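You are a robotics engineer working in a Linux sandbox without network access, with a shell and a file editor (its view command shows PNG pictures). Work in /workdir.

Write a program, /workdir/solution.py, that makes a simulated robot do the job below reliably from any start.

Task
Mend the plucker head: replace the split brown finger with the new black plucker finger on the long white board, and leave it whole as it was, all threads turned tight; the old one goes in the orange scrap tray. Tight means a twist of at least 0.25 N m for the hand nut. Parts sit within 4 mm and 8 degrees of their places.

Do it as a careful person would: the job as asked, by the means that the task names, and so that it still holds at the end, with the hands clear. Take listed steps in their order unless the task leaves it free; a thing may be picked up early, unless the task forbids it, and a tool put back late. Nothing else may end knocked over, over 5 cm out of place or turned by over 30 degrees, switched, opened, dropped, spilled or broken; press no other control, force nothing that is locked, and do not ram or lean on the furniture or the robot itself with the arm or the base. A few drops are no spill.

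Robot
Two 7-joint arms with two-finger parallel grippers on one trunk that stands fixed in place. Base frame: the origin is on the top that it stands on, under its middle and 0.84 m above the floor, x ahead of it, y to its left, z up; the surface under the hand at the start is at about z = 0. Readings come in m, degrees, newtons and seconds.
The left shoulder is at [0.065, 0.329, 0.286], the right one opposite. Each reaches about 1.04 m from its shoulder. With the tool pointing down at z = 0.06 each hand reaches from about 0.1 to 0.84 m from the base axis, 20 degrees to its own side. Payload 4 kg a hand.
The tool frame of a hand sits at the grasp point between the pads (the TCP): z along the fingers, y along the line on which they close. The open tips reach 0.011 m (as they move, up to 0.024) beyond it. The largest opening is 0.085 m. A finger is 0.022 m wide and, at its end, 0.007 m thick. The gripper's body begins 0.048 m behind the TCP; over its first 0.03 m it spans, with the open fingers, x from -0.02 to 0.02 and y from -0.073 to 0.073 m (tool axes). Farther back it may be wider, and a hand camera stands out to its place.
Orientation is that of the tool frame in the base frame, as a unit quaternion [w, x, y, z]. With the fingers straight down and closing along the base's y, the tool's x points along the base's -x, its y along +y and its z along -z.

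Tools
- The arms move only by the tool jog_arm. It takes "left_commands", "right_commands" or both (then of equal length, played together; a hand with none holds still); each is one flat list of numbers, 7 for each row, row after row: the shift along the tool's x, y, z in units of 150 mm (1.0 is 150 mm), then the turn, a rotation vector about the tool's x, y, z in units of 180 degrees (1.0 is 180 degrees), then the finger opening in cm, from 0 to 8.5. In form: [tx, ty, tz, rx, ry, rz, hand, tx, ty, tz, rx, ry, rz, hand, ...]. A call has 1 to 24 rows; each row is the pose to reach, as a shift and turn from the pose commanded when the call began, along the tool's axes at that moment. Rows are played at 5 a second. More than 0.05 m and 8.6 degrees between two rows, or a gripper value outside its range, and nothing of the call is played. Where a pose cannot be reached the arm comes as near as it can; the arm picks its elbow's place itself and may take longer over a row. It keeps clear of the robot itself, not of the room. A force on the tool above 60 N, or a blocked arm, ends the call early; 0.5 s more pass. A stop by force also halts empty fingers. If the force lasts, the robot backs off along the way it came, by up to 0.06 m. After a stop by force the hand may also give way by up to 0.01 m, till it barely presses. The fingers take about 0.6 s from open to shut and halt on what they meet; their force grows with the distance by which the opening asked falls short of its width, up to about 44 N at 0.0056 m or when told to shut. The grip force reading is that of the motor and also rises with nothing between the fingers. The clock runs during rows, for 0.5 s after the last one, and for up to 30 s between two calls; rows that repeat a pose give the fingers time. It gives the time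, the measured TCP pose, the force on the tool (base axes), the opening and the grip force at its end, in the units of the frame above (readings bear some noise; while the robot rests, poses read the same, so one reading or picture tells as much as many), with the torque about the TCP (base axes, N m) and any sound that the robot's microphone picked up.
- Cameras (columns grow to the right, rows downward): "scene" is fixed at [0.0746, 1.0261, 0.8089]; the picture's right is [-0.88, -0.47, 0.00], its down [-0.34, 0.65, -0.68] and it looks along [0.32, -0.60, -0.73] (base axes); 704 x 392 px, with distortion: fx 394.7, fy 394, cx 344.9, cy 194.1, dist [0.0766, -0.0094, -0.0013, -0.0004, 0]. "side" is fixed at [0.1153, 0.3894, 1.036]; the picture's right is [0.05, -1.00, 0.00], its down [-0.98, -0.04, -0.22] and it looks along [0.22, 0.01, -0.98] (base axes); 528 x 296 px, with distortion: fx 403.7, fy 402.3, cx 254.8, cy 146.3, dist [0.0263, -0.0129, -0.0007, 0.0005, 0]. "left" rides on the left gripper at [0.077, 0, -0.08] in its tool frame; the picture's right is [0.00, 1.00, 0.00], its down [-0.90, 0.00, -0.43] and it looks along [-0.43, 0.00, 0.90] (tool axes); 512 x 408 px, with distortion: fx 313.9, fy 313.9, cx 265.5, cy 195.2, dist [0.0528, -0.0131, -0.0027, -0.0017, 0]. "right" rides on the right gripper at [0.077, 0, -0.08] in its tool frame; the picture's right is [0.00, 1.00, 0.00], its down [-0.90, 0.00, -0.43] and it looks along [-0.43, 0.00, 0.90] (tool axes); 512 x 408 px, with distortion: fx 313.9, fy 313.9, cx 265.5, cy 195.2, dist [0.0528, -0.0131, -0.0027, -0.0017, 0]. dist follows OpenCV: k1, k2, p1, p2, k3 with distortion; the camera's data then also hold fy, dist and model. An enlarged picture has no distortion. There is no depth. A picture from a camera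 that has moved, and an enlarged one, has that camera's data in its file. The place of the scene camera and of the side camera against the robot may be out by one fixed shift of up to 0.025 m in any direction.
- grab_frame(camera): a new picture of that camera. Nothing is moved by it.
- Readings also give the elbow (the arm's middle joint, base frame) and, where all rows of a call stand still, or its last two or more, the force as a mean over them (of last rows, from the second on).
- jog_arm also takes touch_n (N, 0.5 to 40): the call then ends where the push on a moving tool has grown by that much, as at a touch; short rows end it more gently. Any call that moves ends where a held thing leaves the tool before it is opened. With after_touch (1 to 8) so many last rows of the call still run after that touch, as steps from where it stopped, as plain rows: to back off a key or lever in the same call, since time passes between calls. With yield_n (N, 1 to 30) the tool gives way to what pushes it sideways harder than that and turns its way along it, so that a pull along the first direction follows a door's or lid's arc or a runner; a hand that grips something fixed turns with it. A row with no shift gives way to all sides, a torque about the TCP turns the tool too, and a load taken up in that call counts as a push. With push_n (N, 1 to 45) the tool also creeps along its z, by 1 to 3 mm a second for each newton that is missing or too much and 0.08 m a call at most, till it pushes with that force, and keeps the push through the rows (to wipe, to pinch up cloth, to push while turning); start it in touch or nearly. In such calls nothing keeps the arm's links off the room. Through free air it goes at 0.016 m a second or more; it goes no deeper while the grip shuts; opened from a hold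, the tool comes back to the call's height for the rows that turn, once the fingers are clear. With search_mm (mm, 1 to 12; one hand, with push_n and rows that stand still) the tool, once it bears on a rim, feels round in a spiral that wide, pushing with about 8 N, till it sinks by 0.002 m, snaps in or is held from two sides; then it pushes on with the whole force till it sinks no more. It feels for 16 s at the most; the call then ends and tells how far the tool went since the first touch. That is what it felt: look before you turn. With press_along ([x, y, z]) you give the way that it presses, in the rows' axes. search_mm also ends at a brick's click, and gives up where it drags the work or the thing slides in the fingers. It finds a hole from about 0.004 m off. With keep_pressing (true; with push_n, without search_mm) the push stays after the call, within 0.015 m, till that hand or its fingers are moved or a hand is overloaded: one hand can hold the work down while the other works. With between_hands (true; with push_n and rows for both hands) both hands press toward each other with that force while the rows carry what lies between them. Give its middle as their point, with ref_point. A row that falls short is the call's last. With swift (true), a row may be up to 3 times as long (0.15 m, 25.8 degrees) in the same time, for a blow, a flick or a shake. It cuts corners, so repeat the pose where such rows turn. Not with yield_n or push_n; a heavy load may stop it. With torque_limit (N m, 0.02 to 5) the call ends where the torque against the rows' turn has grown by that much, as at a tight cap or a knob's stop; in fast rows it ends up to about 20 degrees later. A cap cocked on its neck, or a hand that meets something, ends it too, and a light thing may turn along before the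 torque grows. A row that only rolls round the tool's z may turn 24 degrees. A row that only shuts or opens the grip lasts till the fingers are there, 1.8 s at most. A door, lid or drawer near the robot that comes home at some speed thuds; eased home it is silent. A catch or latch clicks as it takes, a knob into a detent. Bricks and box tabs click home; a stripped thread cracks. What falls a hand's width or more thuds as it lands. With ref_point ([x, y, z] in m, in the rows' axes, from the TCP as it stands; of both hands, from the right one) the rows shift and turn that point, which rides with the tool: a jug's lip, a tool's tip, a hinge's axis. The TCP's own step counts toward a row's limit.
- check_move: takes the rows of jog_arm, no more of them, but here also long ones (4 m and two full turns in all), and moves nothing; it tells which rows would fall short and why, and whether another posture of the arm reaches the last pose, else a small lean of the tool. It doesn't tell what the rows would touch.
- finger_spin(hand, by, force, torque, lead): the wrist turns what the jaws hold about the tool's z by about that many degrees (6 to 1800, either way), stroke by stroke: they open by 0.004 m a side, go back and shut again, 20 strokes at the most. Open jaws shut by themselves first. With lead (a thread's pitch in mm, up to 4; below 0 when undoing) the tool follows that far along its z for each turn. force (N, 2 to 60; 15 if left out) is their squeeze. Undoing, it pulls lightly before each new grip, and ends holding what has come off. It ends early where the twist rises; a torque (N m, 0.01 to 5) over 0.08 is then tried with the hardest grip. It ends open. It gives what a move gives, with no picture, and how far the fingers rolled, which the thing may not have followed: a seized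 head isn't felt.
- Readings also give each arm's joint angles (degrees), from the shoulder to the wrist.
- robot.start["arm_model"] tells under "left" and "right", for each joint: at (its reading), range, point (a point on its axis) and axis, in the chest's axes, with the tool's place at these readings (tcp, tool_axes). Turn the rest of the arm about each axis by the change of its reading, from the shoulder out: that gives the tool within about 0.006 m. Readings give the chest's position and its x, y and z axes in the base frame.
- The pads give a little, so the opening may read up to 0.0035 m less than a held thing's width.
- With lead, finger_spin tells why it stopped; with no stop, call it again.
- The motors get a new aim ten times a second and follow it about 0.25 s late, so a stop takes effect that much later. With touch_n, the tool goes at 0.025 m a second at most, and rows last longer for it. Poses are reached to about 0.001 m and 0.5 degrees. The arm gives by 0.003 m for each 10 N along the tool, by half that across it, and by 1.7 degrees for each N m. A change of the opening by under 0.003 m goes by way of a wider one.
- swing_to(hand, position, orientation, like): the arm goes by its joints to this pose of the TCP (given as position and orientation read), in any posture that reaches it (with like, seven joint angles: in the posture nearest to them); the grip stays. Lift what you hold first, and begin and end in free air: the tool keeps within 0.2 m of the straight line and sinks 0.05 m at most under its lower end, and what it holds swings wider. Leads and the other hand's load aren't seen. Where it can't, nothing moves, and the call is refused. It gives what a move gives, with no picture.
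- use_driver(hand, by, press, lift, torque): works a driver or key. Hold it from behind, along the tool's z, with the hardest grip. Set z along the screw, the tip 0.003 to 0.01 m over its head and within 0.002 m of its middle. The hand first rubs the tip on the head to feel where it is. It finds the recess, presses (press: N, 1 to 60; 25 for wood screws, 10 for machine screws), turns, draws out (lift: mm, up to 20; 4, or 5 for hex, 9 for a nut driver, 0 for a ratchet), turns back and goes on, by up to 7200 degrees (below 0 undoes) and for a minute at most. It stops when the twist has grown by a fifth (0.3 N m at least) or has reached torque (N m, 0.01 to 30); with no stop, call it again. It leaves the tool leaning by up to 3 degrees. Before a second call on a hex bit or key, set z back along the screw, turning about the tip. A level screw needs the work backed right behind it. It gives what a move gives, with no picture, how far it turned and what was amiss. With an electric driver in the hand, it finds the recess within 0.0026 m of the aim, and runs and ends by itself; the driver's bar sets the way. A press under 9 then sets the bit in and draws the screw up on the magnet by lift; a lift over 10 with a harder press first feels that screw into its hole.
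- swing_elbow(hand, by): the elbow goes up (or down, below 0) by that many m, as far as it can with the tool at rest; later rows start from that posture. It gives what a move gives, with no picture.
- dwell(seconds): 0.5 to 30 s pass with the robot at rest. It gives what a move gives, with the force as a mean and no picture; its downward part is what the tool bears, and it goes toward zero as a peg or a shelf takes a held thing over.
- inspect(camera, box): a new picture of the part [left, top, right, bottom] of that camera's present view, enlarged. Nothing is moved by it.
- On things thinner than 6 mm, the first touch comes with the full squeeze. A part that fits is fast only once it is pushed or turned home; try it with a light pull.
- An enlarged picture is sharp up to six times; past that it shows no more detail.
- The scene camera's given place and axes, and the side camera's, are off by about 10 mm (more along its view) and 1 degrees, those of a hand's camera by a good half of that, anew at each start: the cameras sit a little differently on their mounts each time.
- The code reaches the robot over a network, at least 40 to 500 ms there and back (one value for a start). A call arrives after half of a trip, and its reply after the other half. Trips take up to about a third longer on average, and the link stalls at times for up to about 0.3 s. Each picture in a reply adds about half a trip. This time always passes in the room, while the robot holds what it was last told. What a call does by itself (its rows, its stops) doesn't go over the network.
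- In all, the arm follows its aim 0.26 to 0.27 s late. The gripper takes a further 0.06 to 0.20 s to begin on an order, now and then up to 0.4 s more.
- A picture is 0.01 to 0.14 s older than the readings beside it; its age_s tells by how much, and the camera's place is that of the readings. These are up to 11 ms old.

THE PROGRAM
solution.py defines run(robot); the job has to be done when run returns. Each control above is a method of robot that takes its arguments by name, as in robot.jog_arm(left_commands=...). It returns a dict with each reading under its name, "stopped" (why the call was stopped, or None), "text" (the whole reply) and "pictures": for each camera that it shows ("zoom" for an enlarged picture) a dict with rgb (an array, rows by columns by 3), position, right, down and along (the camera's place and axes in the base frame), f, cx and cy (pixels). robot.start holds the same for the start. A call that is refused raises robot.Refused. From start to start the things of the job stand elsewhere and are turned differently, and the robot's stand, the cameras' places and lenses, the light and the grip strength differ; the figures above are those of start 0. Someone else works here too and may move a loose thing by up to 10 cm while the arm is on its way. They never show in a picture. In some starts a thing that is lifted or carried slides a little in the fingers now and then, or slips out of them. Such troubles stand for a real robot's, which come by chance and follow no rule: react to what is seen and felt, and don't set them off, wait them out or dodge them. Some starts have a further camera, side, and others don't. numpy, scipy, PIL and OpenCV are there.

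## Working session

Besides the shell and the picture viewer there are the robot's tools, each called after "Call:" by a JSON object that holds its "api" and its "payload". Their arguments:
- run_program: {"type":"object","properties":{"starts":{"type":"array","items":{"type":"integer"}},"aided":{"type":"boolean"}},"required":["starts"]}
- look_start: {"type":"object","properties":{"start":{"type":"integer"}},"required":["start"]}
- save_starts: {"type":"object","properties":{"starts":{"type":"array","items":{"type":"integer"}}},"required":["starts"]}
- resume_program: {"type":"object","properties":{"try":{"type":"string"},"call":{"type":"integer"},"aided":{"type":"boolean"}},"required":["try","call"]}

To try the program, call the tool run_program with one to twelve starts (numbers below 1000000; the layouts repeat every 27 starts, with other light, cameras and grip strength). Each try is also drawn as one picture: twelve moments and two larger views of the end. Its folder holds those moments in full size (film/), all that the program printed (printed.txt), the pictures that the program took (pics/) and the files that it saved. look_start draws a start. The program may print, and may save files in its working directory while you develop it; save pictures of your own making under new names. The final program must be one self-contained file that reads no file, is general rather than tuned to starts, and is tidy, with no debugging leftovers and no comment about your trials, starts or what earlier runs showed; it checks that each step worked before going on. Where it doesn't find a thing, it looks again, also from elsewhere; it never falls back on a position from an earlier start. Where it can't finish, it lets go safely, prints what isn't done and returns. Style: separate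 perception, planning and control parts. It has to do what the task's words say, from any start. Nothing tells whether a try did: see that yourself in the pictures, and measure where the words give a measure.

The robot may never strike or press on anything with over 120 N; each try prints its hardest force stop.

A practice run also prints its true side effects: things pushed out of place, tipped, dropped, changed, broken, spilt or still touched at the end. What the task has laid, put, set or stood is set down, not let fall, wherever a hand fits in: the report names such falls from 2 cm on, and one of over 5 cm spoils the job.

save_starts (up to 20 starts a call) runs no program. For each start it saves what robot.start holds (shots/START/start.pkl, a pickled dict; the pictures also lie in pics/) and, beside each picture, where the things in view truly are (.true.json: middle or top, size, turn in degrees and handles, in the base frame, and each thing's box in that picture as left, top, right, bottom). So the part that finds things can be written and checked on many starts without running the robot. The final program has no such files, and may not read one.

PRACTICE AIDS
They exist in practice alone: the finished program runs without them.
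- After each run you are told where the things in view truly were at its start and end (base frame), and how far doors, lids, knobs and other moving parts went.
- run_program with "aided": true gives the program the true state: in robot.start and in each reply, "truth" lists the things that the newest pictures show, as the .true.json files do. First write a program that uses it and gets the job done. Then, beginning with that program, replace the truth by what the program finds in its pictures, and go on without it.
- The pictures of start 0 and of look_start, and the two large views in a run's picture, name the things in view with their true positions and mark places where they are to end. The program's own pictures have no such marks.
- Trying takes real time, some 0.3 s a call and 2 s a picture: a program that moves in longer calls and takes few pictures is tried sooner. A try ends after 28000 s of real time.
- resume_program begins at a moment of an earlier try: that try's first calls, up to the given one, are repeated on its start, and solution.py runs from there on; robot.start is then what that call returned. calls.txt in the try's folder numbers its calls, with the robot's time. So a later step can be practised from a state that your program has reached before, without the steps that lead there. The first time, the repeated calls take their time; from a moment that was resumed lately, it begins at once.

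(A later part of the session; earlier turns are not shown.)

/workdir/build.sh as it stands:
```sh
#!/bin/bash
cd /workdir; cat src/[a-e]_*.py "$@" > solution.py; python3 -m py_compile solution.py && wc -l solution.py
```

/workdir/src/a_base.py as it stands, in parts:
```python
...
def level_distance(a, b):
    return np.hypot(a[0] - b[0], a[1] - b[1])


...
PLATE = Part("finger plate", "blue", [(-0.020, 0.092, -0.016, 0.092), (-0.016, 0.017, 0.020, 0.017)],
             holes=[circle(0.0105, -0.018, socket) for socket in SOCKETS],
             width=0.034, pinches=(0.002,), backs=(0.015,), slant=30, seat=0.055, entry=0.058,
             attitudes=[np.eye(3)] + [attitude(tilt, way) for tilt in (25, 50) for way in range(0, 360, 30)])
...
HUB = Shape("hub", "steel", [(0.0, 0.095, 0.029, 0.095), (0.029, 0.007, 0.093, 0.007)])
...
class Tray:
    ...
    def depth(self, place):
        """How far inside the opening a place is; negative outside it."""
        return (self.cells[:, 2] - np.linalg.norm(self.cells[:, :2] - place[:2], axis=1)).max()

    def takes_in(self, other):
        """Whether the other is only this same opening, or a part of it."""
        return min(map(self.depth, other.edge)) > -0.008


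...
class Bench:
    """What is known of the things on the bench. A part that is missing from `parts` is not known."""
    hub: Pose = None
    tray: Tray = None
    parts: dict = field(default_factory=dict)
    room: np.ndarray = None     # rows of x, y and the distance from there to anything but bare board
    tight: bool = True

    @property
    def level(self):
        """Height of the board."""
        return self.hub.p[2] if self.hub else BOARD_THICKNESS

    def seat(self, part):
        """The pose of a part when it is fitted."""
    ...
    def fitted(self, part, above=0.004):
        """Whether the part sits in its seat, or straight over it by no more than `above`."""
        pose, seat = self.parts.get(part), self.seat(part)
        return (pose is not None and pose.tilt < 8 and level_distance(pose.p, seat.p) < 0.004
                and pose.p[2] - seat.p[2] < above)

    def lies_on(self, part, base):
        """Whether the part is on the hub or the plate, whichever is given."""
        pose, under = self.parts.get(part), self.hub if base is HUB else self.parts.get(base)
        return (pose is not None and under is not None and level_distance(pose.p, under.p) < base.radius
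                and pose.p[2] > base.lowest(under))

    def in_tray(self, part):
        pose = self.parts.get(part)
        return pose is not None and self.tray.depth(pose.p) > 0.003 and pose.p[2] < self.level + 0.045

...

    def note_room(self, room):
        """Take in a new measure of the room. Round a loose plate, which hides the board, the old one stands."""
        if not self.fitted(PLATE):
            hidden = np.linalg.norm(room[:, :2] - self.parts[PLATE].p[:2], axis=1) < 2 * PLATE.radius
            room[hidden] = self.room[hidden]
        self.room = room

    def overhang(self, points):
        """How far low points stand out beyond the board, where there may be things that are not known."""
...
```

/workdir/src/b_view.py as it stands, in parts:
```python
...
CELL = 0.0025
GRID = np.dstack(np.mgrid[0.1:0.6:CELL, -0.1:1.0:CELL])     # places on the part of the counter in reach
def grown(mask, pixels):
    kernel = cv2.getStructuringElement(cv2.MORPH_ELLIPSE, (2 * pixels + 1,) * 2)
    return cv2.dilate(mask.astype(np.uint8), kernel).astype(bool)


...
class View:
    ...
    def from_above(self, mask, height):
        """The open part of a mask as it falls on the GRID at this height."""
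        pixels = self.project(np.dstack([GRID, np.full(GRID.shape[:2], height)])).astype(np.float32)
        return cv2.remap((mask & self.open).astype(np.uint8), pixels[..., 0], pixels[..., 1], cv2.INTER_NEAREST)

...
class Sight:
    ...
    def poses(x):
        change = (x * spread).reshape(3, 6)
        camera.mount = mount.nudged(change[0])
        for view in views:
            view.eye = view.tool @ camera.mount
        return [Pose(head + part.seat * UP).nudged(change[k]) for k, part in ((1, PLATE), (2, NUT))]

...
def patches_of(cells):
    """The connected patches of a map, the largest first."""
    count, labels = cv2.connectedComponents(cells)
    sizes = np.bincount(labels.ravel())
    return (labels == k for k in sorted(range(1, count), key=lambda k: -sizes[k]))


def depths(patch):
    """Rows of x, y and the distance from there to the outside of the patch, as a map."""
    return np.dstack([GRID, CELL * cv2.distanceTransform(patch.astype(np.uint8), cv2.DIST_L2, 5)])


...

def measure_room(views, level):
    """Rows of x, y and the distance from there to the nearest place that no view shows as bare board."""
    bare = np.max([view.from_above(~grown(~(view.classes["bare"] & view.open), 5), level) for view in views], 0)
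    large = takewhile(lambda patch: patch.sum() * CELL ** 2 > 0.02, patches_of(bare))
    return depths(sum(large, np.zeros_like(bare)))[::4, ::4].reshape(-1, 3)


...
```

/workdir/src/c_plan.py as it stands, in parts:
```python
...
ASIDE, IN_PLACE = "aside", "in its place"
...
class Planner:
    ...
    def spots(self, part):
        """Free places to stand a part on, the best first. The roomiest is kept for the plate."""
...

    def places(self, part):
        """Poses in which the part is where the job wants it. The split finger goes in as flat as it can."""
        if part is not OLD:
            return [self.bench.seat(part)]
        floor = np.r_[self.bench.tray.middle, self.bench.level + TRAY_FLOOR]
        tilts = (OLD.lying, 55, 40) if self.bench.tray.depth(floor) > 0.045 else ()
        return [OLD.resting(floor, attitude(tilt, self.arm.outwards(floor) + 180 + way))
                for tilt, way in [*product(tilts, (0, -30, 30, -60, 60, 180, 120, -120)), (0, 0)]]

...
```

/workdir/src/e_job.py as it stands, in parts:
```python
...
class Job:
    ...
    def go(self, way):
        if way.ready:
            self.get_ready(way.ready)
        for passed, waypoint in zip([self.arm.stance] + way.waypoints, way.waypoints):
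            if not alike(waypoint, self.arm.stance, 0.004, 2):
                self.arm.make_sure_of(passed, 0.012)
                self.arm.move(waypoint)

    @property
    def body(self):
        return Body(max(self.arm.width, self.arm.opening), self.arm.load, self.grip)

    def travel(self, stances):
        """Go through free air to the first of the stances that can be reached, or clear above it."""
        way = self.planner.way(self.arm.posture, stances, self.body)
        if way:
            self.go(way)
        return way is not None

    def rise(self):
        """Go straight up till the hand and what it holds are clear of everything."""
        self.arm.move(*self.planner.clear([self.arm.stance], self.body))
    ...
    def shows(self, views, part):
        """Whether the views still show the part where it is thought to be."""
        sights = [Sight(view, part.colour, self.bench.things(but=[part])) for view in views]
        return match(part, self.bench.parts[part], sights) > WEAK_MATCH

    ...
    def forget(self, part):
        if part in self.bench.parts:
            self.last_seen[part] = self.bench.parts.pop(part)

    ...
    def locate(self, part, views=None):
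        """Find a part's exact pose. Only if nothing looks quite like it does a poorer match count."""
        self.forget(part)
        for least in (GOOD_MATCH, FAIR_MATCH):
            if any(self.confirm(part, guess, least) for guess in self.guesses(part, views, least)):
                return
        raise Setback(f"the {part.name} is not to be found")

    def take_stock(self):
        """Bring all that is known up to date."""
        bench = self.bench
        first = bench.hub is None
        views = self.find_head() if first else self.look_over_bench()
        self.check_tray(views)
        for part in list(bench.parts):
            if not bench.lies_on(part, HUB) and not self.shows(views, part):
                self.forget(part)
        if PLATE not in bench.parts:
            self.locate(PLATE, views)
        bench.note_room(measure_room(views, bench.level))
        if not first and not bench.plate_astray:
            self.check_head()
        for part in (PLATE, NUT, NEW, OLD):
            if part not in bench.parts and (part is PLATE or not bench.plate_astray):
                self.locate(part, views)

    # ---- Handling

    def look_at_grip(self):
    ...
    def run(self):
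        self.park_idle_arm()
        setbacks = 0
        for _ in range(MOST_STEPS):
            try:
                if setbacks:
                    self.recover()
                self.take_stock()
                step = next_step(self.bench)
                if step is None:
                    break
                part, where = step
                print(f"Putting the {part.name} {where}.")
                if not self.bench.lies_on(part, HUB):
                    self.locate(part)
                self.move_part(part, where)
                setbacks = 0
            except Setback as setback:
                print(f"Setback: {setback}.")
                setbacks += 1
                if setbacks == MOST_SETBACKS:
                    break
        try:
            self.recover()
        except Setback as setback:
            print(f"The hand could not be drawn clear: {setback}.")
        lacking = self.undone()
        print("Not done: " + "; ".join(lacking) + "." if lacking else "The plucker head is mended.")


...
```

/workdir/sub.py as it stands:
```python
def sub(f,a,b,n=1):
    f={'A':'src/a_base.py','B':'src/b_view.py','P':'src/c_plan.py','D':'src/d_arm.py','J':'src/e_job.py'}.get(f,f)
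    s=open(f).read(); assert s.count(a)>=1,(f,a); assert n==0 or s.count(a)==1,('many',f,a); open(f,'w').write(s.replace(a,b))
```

```bash
cd /workdir && python3 - <<'E'
from sub import sub
sub('A','''    room: np.ndarray = None     # rows of x, y and the distance from there to anything but bare board
''','''    board: np.ndarray = None    # map of where the board is bare but for the loose parts
    room: np.ndarray = None     # rows of x, y and the distance from there to the edge of that map
''')
sub('A','''    def note_room(self, room):
        """Take in a new measure of the room. Round a loose plate, which hides the board, the old one stands."""
        if not self.fitted(PLATE):
            hidden = np.linalg.norm(room[:, :2] - self.parts[PLATE].p[:2], axis=1) < 2 * PLATE.radius
            room[hidden] = self.room[hidden]
        self.room = room

''','')
sub('A','''    def in_tray(self, part):''','''    @property
    def loose(self):
        """The known parts that are off the head, with their poses."""
        return {part: pose for part, pose in self.parts.items() if not self.lies_on(part, HUB)}

    def in_tray(self, part):''')
sub('A','''        """Whether the other is only this same opening, or a part of it."""
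        return min(map(self.depth, other.edge)) > -0.008''','''        """Whether the other is only this same opening, or a part of it."""
        return np.percentile([self.depth(cell) for cell in other.cells[::7]], 5) > -0.008''')
sub('B','''def measure_room(views, level):
    """Rows of x, y and the distance from there to the nearest place that no view shows as bare board."""
    bare = np.max([view.from_above(~grown(~(view.classes["bare"] & view.open), 5), level) for view in views], 0)
    large = takewhile(lambda patch: patch.sum() * CELL ** 2 > 0.02, patches_of(bare))
    return depths(sum(large, np.zeros_like(bare)))[::4, ::4].reshape(-1, 3)
''','''def find_board(views, bench):
    """Map of the places that some view shows as bare board, or that were so till a loose part came to hide them."""
    bare = np.max([view.from_above(~grown(~(view.classes["bare"] & view.open), 5), bench.level) for view in views], 0)
    if bench.board is not None:
        for part, pose in bench.loose.items():
            bare |= bench.board & (np.linalg.norm(GRID - pose.p[:2], axis=-1) < 1.5 * part.radius + 0.04)
    large = takewhile(lambda patch: patch.sum() * CELL ** 2 > 0.02, patches_of(bare))
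    return sum(large, np.zeros_like(bare))
''')
sub('J','''        for part in list(bench.parts):
            if not bench.lies_on(part, HUB) and not self.shows(views, part):
                self.forget(part)
        if PLATE not in bench.parts:
            self.locate(PLATE, views)
        bench.note_room(measure_room(views, bench.level))
''','''        for part in bench.loose:
            if not self.shows(views, part):
                self.forget(part)
        if PLATE not in bench.parts:
            self.locate(PLATE, views)
''')
sub('J','''            if part not in bench.parts and (part is PLATE or not bench.plate_astray):
                self.locate(part, views)
''','''            if part not in bench.parts and (part is PLATE or not bench.plate_astray):
                self.locate(part, views)
        bench.board = find_board(views, bench)
        bench.room = depths(bench.board)[::4, ::4].reshape(-1, 3)
''')
sub('J','''                part, where = step
                print(f"Putting the {part.name} {where}.")
                if not self.bench.lies_on(part, HUB):
''','''                part, where = step
                if step == (PLATE, ASIDE):
                    part = self.planner.in_the_way() or PLATE
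                print(f"Putting the {part.name} {where}.")
                if part in self.bench.loose:
''')
sub('P','''    def places(self, part):''','''    def in_the_way(self):
        """The loose part that takes up the room that the plate needs, if there is one."""
        roomiest = self.bench.room[np.argmax(self.bench.room[:, 2])]
        apart = {part: level_distance(pose.p, roomiest) for part, pose in self.bench.loose.items()}
        return None if self.spots(PLATE) else min(apart, key=apart.get, default=None)

    def places(self, part):''')
E
cat tmp/f3.py; sed -n 60,130p fake.py | cut -c1-200
```

```text
exec(open('dev.py').read()); exec(open('fake.py').read())
MOST_STEPS=12
L={0:(.299,.186),1:(.477,.182),3:(.414,.153),5:(.429,.091),7:(.229,.341),9:(.286,.132),14:(.451,.205),17:(.455,.112),19:(.417,.468),20:(.247,.202),22:(.218,.397),25:(.219,.318),26:(.273,.454),11:(.537,.167),18:(.538,.183)}
for k in map(int,sys.argv[1:]):
    sp=NEW.resting(np.r_[L[k],0],attitude(98,0)) if k in (11,18) else Pose(np.r_[L[k],.049])
    print('-----',k); t=time.time(); r=Fake(k,sp); run(r); print(r.verdict(),round(time.time()-t))
        s.model=ArmModel(d,'left'); s.joints=np.array(d['left_joint angles']); s.tool=s.model.forward(s.joints)[0]
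        w,x,y,z=d['left_orientation']; t0=Pose(np.array(d['left_position']),Rotation.from_quat([x,y,z,w]).as_matrix())
        s.cam=Camera(d['pictures']['left'],t0); s.cam.mount=s.cam.mount.nudged(np.r_[s.rng.normal(0,.003,3),s.rng.normal(0,.3,3)])
        s.w=0.085; s.t=0; s.right={k:v for k,v in d.items() if k.startswith('right')}
        s.vel=np.zeros(3); s.world=Bench(hub=Pose(np.array([.37,.33,.014]),attitude(0,157.5)),tray=Pose(np.array([.34,.77,.014]),attitude(0,90)))
        s.world.parts={p:s.world.seat(p) for p in (OLD,PLATE,NUT)}; s.world.parts[NEW]=spare or Pose(np.array([.299,.186,.049]))
        s.held=None; s.grip=None; s.turns=6.0; s.warn=[]; s.pics=0; s.calls=0; s.ring=fingers_in(range(1,8),False)
        s.D={p:dense(p) for p in (OLD,NEW,NUT,PLATE,HUB,s.ring)}; s.last=None
    def note(s,m):
        if m not in s.warn: s.warn.append(m); print('   !!',round(s.t),m,s.tool.p)
    def ground(s,pts):
        h=np.where((pts[:,0]>.18)&(pts[:,0]<.48)&(pts[:,1]>.03)&(pts[:,1]<.91),.014,0.)
        q=np.abs(s.world.tray.inverse().apply(pts)[:,:2])-TRAY_SIZE/2; m=q.max(1)
        return np.where(m<-0.004,.018,np.where(m<0,.048,h))
    riders={}
    def shed(s):
        r,s.riders=s.riders,{}
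        for p in r: s.world.parts[p]=fall(p,s.world.parts[p].nudged(np.r_[0,0,.001,0,0,0]),s.statics(),s.world.tray)
    def statics(s): return [(p,q) for p,q in s.world.parts.items() if p is not s.held and p not in s.riders]+[(HUB,s.world.hub),(s.ring,s.world.hub)]
    def contact(s,tool):
        hp=tool.apply(hand_points(s.w))
        if (hp[:,2]<s.ground(hp)).any(): return 'hand-ground'
        for p,q in s.statics():
            if inside(p,q,hp,0.0003).any(): return 'hand-'+p.name
        if s.held:
            pose=tool@s.grip; pts=pose.apply(s.D[s.held])
            if s.held is NUT and s.turns>0 and abs(pose.p[2]-s.world.parts[NUT].p[2])>0.0005: return 'thread'
            if s.held is NUT and s.turns<=0 and level_distance(pose.p,s.world.hub.p)<0.003 and 0.09<pose.p[2]<0.1123: return 'thread start'
            if (pts[:,2]<s.ground(pts)-0.0003).any(): return 'part-ground'
            for p,q in s.statics():
                if inside(p,q,pts,0.0004).any() or inside(s.held,pose,q.apply(s.D[p]),0.0004).any(): return 'part-'+p.name
        return None
    def reading(s,stopped=None):
        x,y,z,w=Rotation.from_matrix(s.tool.R).as_quat(); s.calls+=1
        return {**s.right,'t':s.t,'stopped':stopped,'left_position':s.tool.p.round(4).tolist(),'left_orientation':[w,x,y,z],'left_gripper_width':s.w,'left_joint angles':s.joints.tolist(),'left_ft_forc
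    def ik(s,goal):
        j=s.joints
        for _ in range(3):
            tool,points,axes=s.model.forward(j); sl=np.hstack([np.cross(axes,tool.p-points),axes])
            e=np.r_[goal.p-tool.p,cv2.Rodrigues(goal.R@tool.R.T)[0].ravel()]
            j=j+np.degrees(sl@np.linalg.solve(sl.T@sl+1e-4*np.eye(6),e))
            j=np.clip(j,*s.model.range.T)
        return j
    def set_jaws(s,w):
        if s.held and w>s.held.width+0.001:
            p=s.held; pose=s.world.parts[p]; s.held=None
            if p is NUT and s.turns>0: pass
            elif p in (NEW,OLD,PLATE) and s.world.fitted(p): s.world.parts[p]=s.world.seat(p)
            else:
                s.world.parts[p]=new=fall(p,pose,s.statics(),s.world.tray)
                if np.linalg.norm(new.p-pose.p)>0.004: print('   settles from',pose.p*1000,round(pose.tilt),'to',new.p*1000,round(new.tilt))
            s.shed()
        if not s.held and w<s.w:
            for p,q in s.world.parts.items():
                g=s.tool.inverse()@q; c=min((g.apply(z*UP) for z in p.pinches),key=lambda c:np.hypot(c[0],c[2]-0.015))
                if w<p.width<=s.w+1e-4 and abs(c[0])<0.012 and abs(c[1])<s.w/2-p.width/2+0.002 and -0.01<c[2]<0.028:
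                    if abs(c[1])>0.003: s.note(f'grasp off by {c[1]:.4f}')
                    g.p[1]=0; s.held,s.grip=p,g
                    if p is PLATE: s.riders={o:s.tool.inverse()@oq for o,oq in s.world.parts.items() if o is not p and s.world.lies_on(o,PLATE) and not (o is not NUT and s.world.fitted(o)) and not (o 
                    break
        s.w=s.held.width if s.held else w
    def drop(s,pose=None,vel=np.zeros(3)):
        p=s.held; s.held=None; s.w=0.0
        s.world.parts[p]=pose=pose or fall(p,s.world.parts[p],s.statics(),s.world.tray,np.r_[vel+s.rng.normal(0,.03,3),s.rng.normal(0,2 if p is not PLATE else .3,3)])
        s.shed(); print('   -- dropped',p.name,pose.p*1000,round(pose.tilt))
    def jog_arm(s,left_commands=None,right_commands=None,**o):
        if right_commands is not None:
            r=np.array(right_commands).reshape(-1,7)[-1]; s.right['right_position']=(np.array(s.right['right_position'])+np.diag([-1,1,-1])@r[:3]*.15).tolist(); return s.reading()
        rows=np.array(left_commands).reshape(-1,7); assert 1<=len(rows)<=24
        prev=np.zeros(7)
        for r in rows:
```

```bash
cd /workdir && python3 - <<'E'
from sub import sub
sub('P','''        """The loose part that takes up the room that the plate needs, if there is one."""
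        roomiest = self.bench.room[np.argmax(self.bench.room[:, 2])]
        apart = {part: level_distance(pose.p, roomiest) for part, pose in self.bench.loose.items()}
        return None if self.spots(PLATE) else min(apart, key=apart.get, default=None)
''','''        """A loose part that takes up the room that the plate needs, if there is one."""
        roomiest = self.bench.room[np.argmax(self.bench.room[:, 2])]
        near = (part for part, pose in self.bench.loose.items() if level_distance(pose.p, roomiest) < 0.14)
        return None if self.spots(PLATE) else next(near, None)
''')
E
export OMP_NUM_THREADS=1 OPENBLAS_NUM_THREADS=1
(python3 tmp/f3.py 11 18 0 > tmp/o1.txt 2>&1 &  for s in 51 55 59; do python3 tmp/f5.py $s; done > tmp/o2.txt 2>&1; wait); cat tmp/o1.txt tmp/o2.txt | cut -c1-160
```

```text
----- 11
Putting the new finger aside.
Putting the new finger aside.
Putting the hand nut aside.
Putting the finger plate aside.
Putting the split finger in its place.
   settles from [339.78 769.05  44.61] 55 to [326.89 762.57  28.59] 98
Putting the new finger in its place.
Putting the finger plate in its place.
Putting the hand nut in its place.
The plucker head is mended.
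{'ok': True, 't': 909, 'calls': 263, 'pics': 103, 'warn': []} 55
----- 18
Putting the new finger aside.
Putting the new finger aside.
Putting the hand nut aside.
Putting the finger plate aside.
Putting the split finger in its place.
   settles from [339.79 768.59  44.56] 55 to [326.92 762.13  28.59] 98
Putting the new finger in its place.
Putting the finger plate in its place.
Putting the hand nut in its place.
The plucker head is mended.
{'ok': True, 't': 911, 'calls': 262, 'pics': 103, 'warn': []} 52
----- 0
Putting the hand nut aside.
Putting the finger plate aside.
Putting the split finger in its place.
   settles from [339.68 769.61  44.54] 55 to [326.99 762.83  28.59] 98
Putting the new finger in its place.
Putting the finger plate in its place.
Putting the hand nut in its place.
The plucker head is mended.
{'ok': True, 't': 765, 'calls': 197, 'pics': 77, 'warn': []} 37
Putting the hand nut aside.
   (at [337.9 278.  155.9] )
   -- dropped hand nut [331.8 289.6  74.6] 62
Setback: the hand nut slipped out of the jaws.
Putting the hand nut aside.
   (at [324.7 443.9 156. ] )
   -- dropped hand nut [298.4 519.6  21.5] 180
Setback: the hand nut slipped out of the jaws.
Putting the hand nut aside.
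Putting the hand nut aside.
Putting the finger plate aside.
   (at [339.  466.2 162.4] )
   -- dropped finger plate [330.2 494.3  57.1] 15
Setback: the finger plate slipped out of the jaws.
Putting the finger plate aside.
Putting the split finger in its place.
   settles from [339.8 768.7  44.7] 55 to [326.9 762.2  28.6] 98
Putting the new finger in its place.
   (at [297.  249.4 169.3] )
   -- dropped new finger [263.9 224.7  24.6] 98
Setback: the new finger slipped out of the jaws.
Putting the new finger in its place.
Putting the new finger in its place.
Putting the new finger in its place.
Putting the finger plate in its place.
Putting the hand nut in its place.
The plucker head is mended.
RESULT 51 9 {'ok': True, 't': 1207, 'calls': 400, 'pics': 168, 'warn': []} 106
Putting the new finger aside.
Putting the new finger aside.
   (at [280.  550.1 117.6] )
   -- dropped new finger [281.3 557.9  24.6] 98
Setback: the new finger slipped out of the jaws.
Putting the new finger aside.
Putting the new finger aside.
Putting the hand nut aside.
Putting the finger plate aside.
   (at [341.4 455.7 162.4] )
   -- dropped finger plate [340.2 477.6  77. ] 30
Setback: the finger plate slipped out of the jaws.
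Putting the finger plate aside.
   (at [319.9 550.1  46.5] )
   -- dropped finger plate [319.7 550.7  34. ] 0
Setback: the finger plate slipped out of the jaws.
Putting the split finger in its place.
   (at [310.1 390.3 168.9] )
   -- dropped split finger [299.9 472.9  27. ] 90
Setback: the split finger slipped out of the jaws.
Putting the split finger in its place.
Putting the new finger in its place.
Putting the finger plate in its place.
Putting the hand nut in its place.
The plucker head is mended.
RESULT 55 18 {'ok': True, 't': 1170, 'calls': 379, 'pics': 161, 'warn': []} 126
Putting the hand nut aside.
Putting the finger plate aside.
   (at [346.2 434.8 162.4] )
   -- dropped finger plate [346.1 462.6  81.2] 33
Setback: the finger plate slipped out of the jaws.
Putting the finger plate aside.
   (at [340.8 479.9 133. ] )
   -- dropped finger plate [341.3 487.6  74.8] 28
Setback: the finger plate slipped out of the jaws.
Putting the finger plate aside.
Putting the split finger in its place.
   (at [323.5 551.7 171.1] )
   -- dropped split finger [330.5 676.9  24.6] 98
Setback: the split finger slipped out of the jaws.
Putting the split finger in its place.
Setback: there is no way to take hold of the split finger.
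Putting the split finger in its place.
Setback: there is no way to take hold of the split finger.
Putting the split finger in its place.
Setback: there is no way to take hold of the split finger.
Putting the split finger in its place.
Setback: there is no way to take hold of the split finger.
Putting the split finger in its place.
Setback: there is no way to take hold of the split finger.
Not done: the split finger is not in the tray; the new finger is not fitted; the plate is not on; the nut is not tight.
RESULT 59 25 {'ok': False, 't': 619, 'calls': 207, 'pics': 101, 'warn': []} 218
```

```bash
cd /workdir && ./build.sh suffix.py
```

```text
1748 solution.py
```

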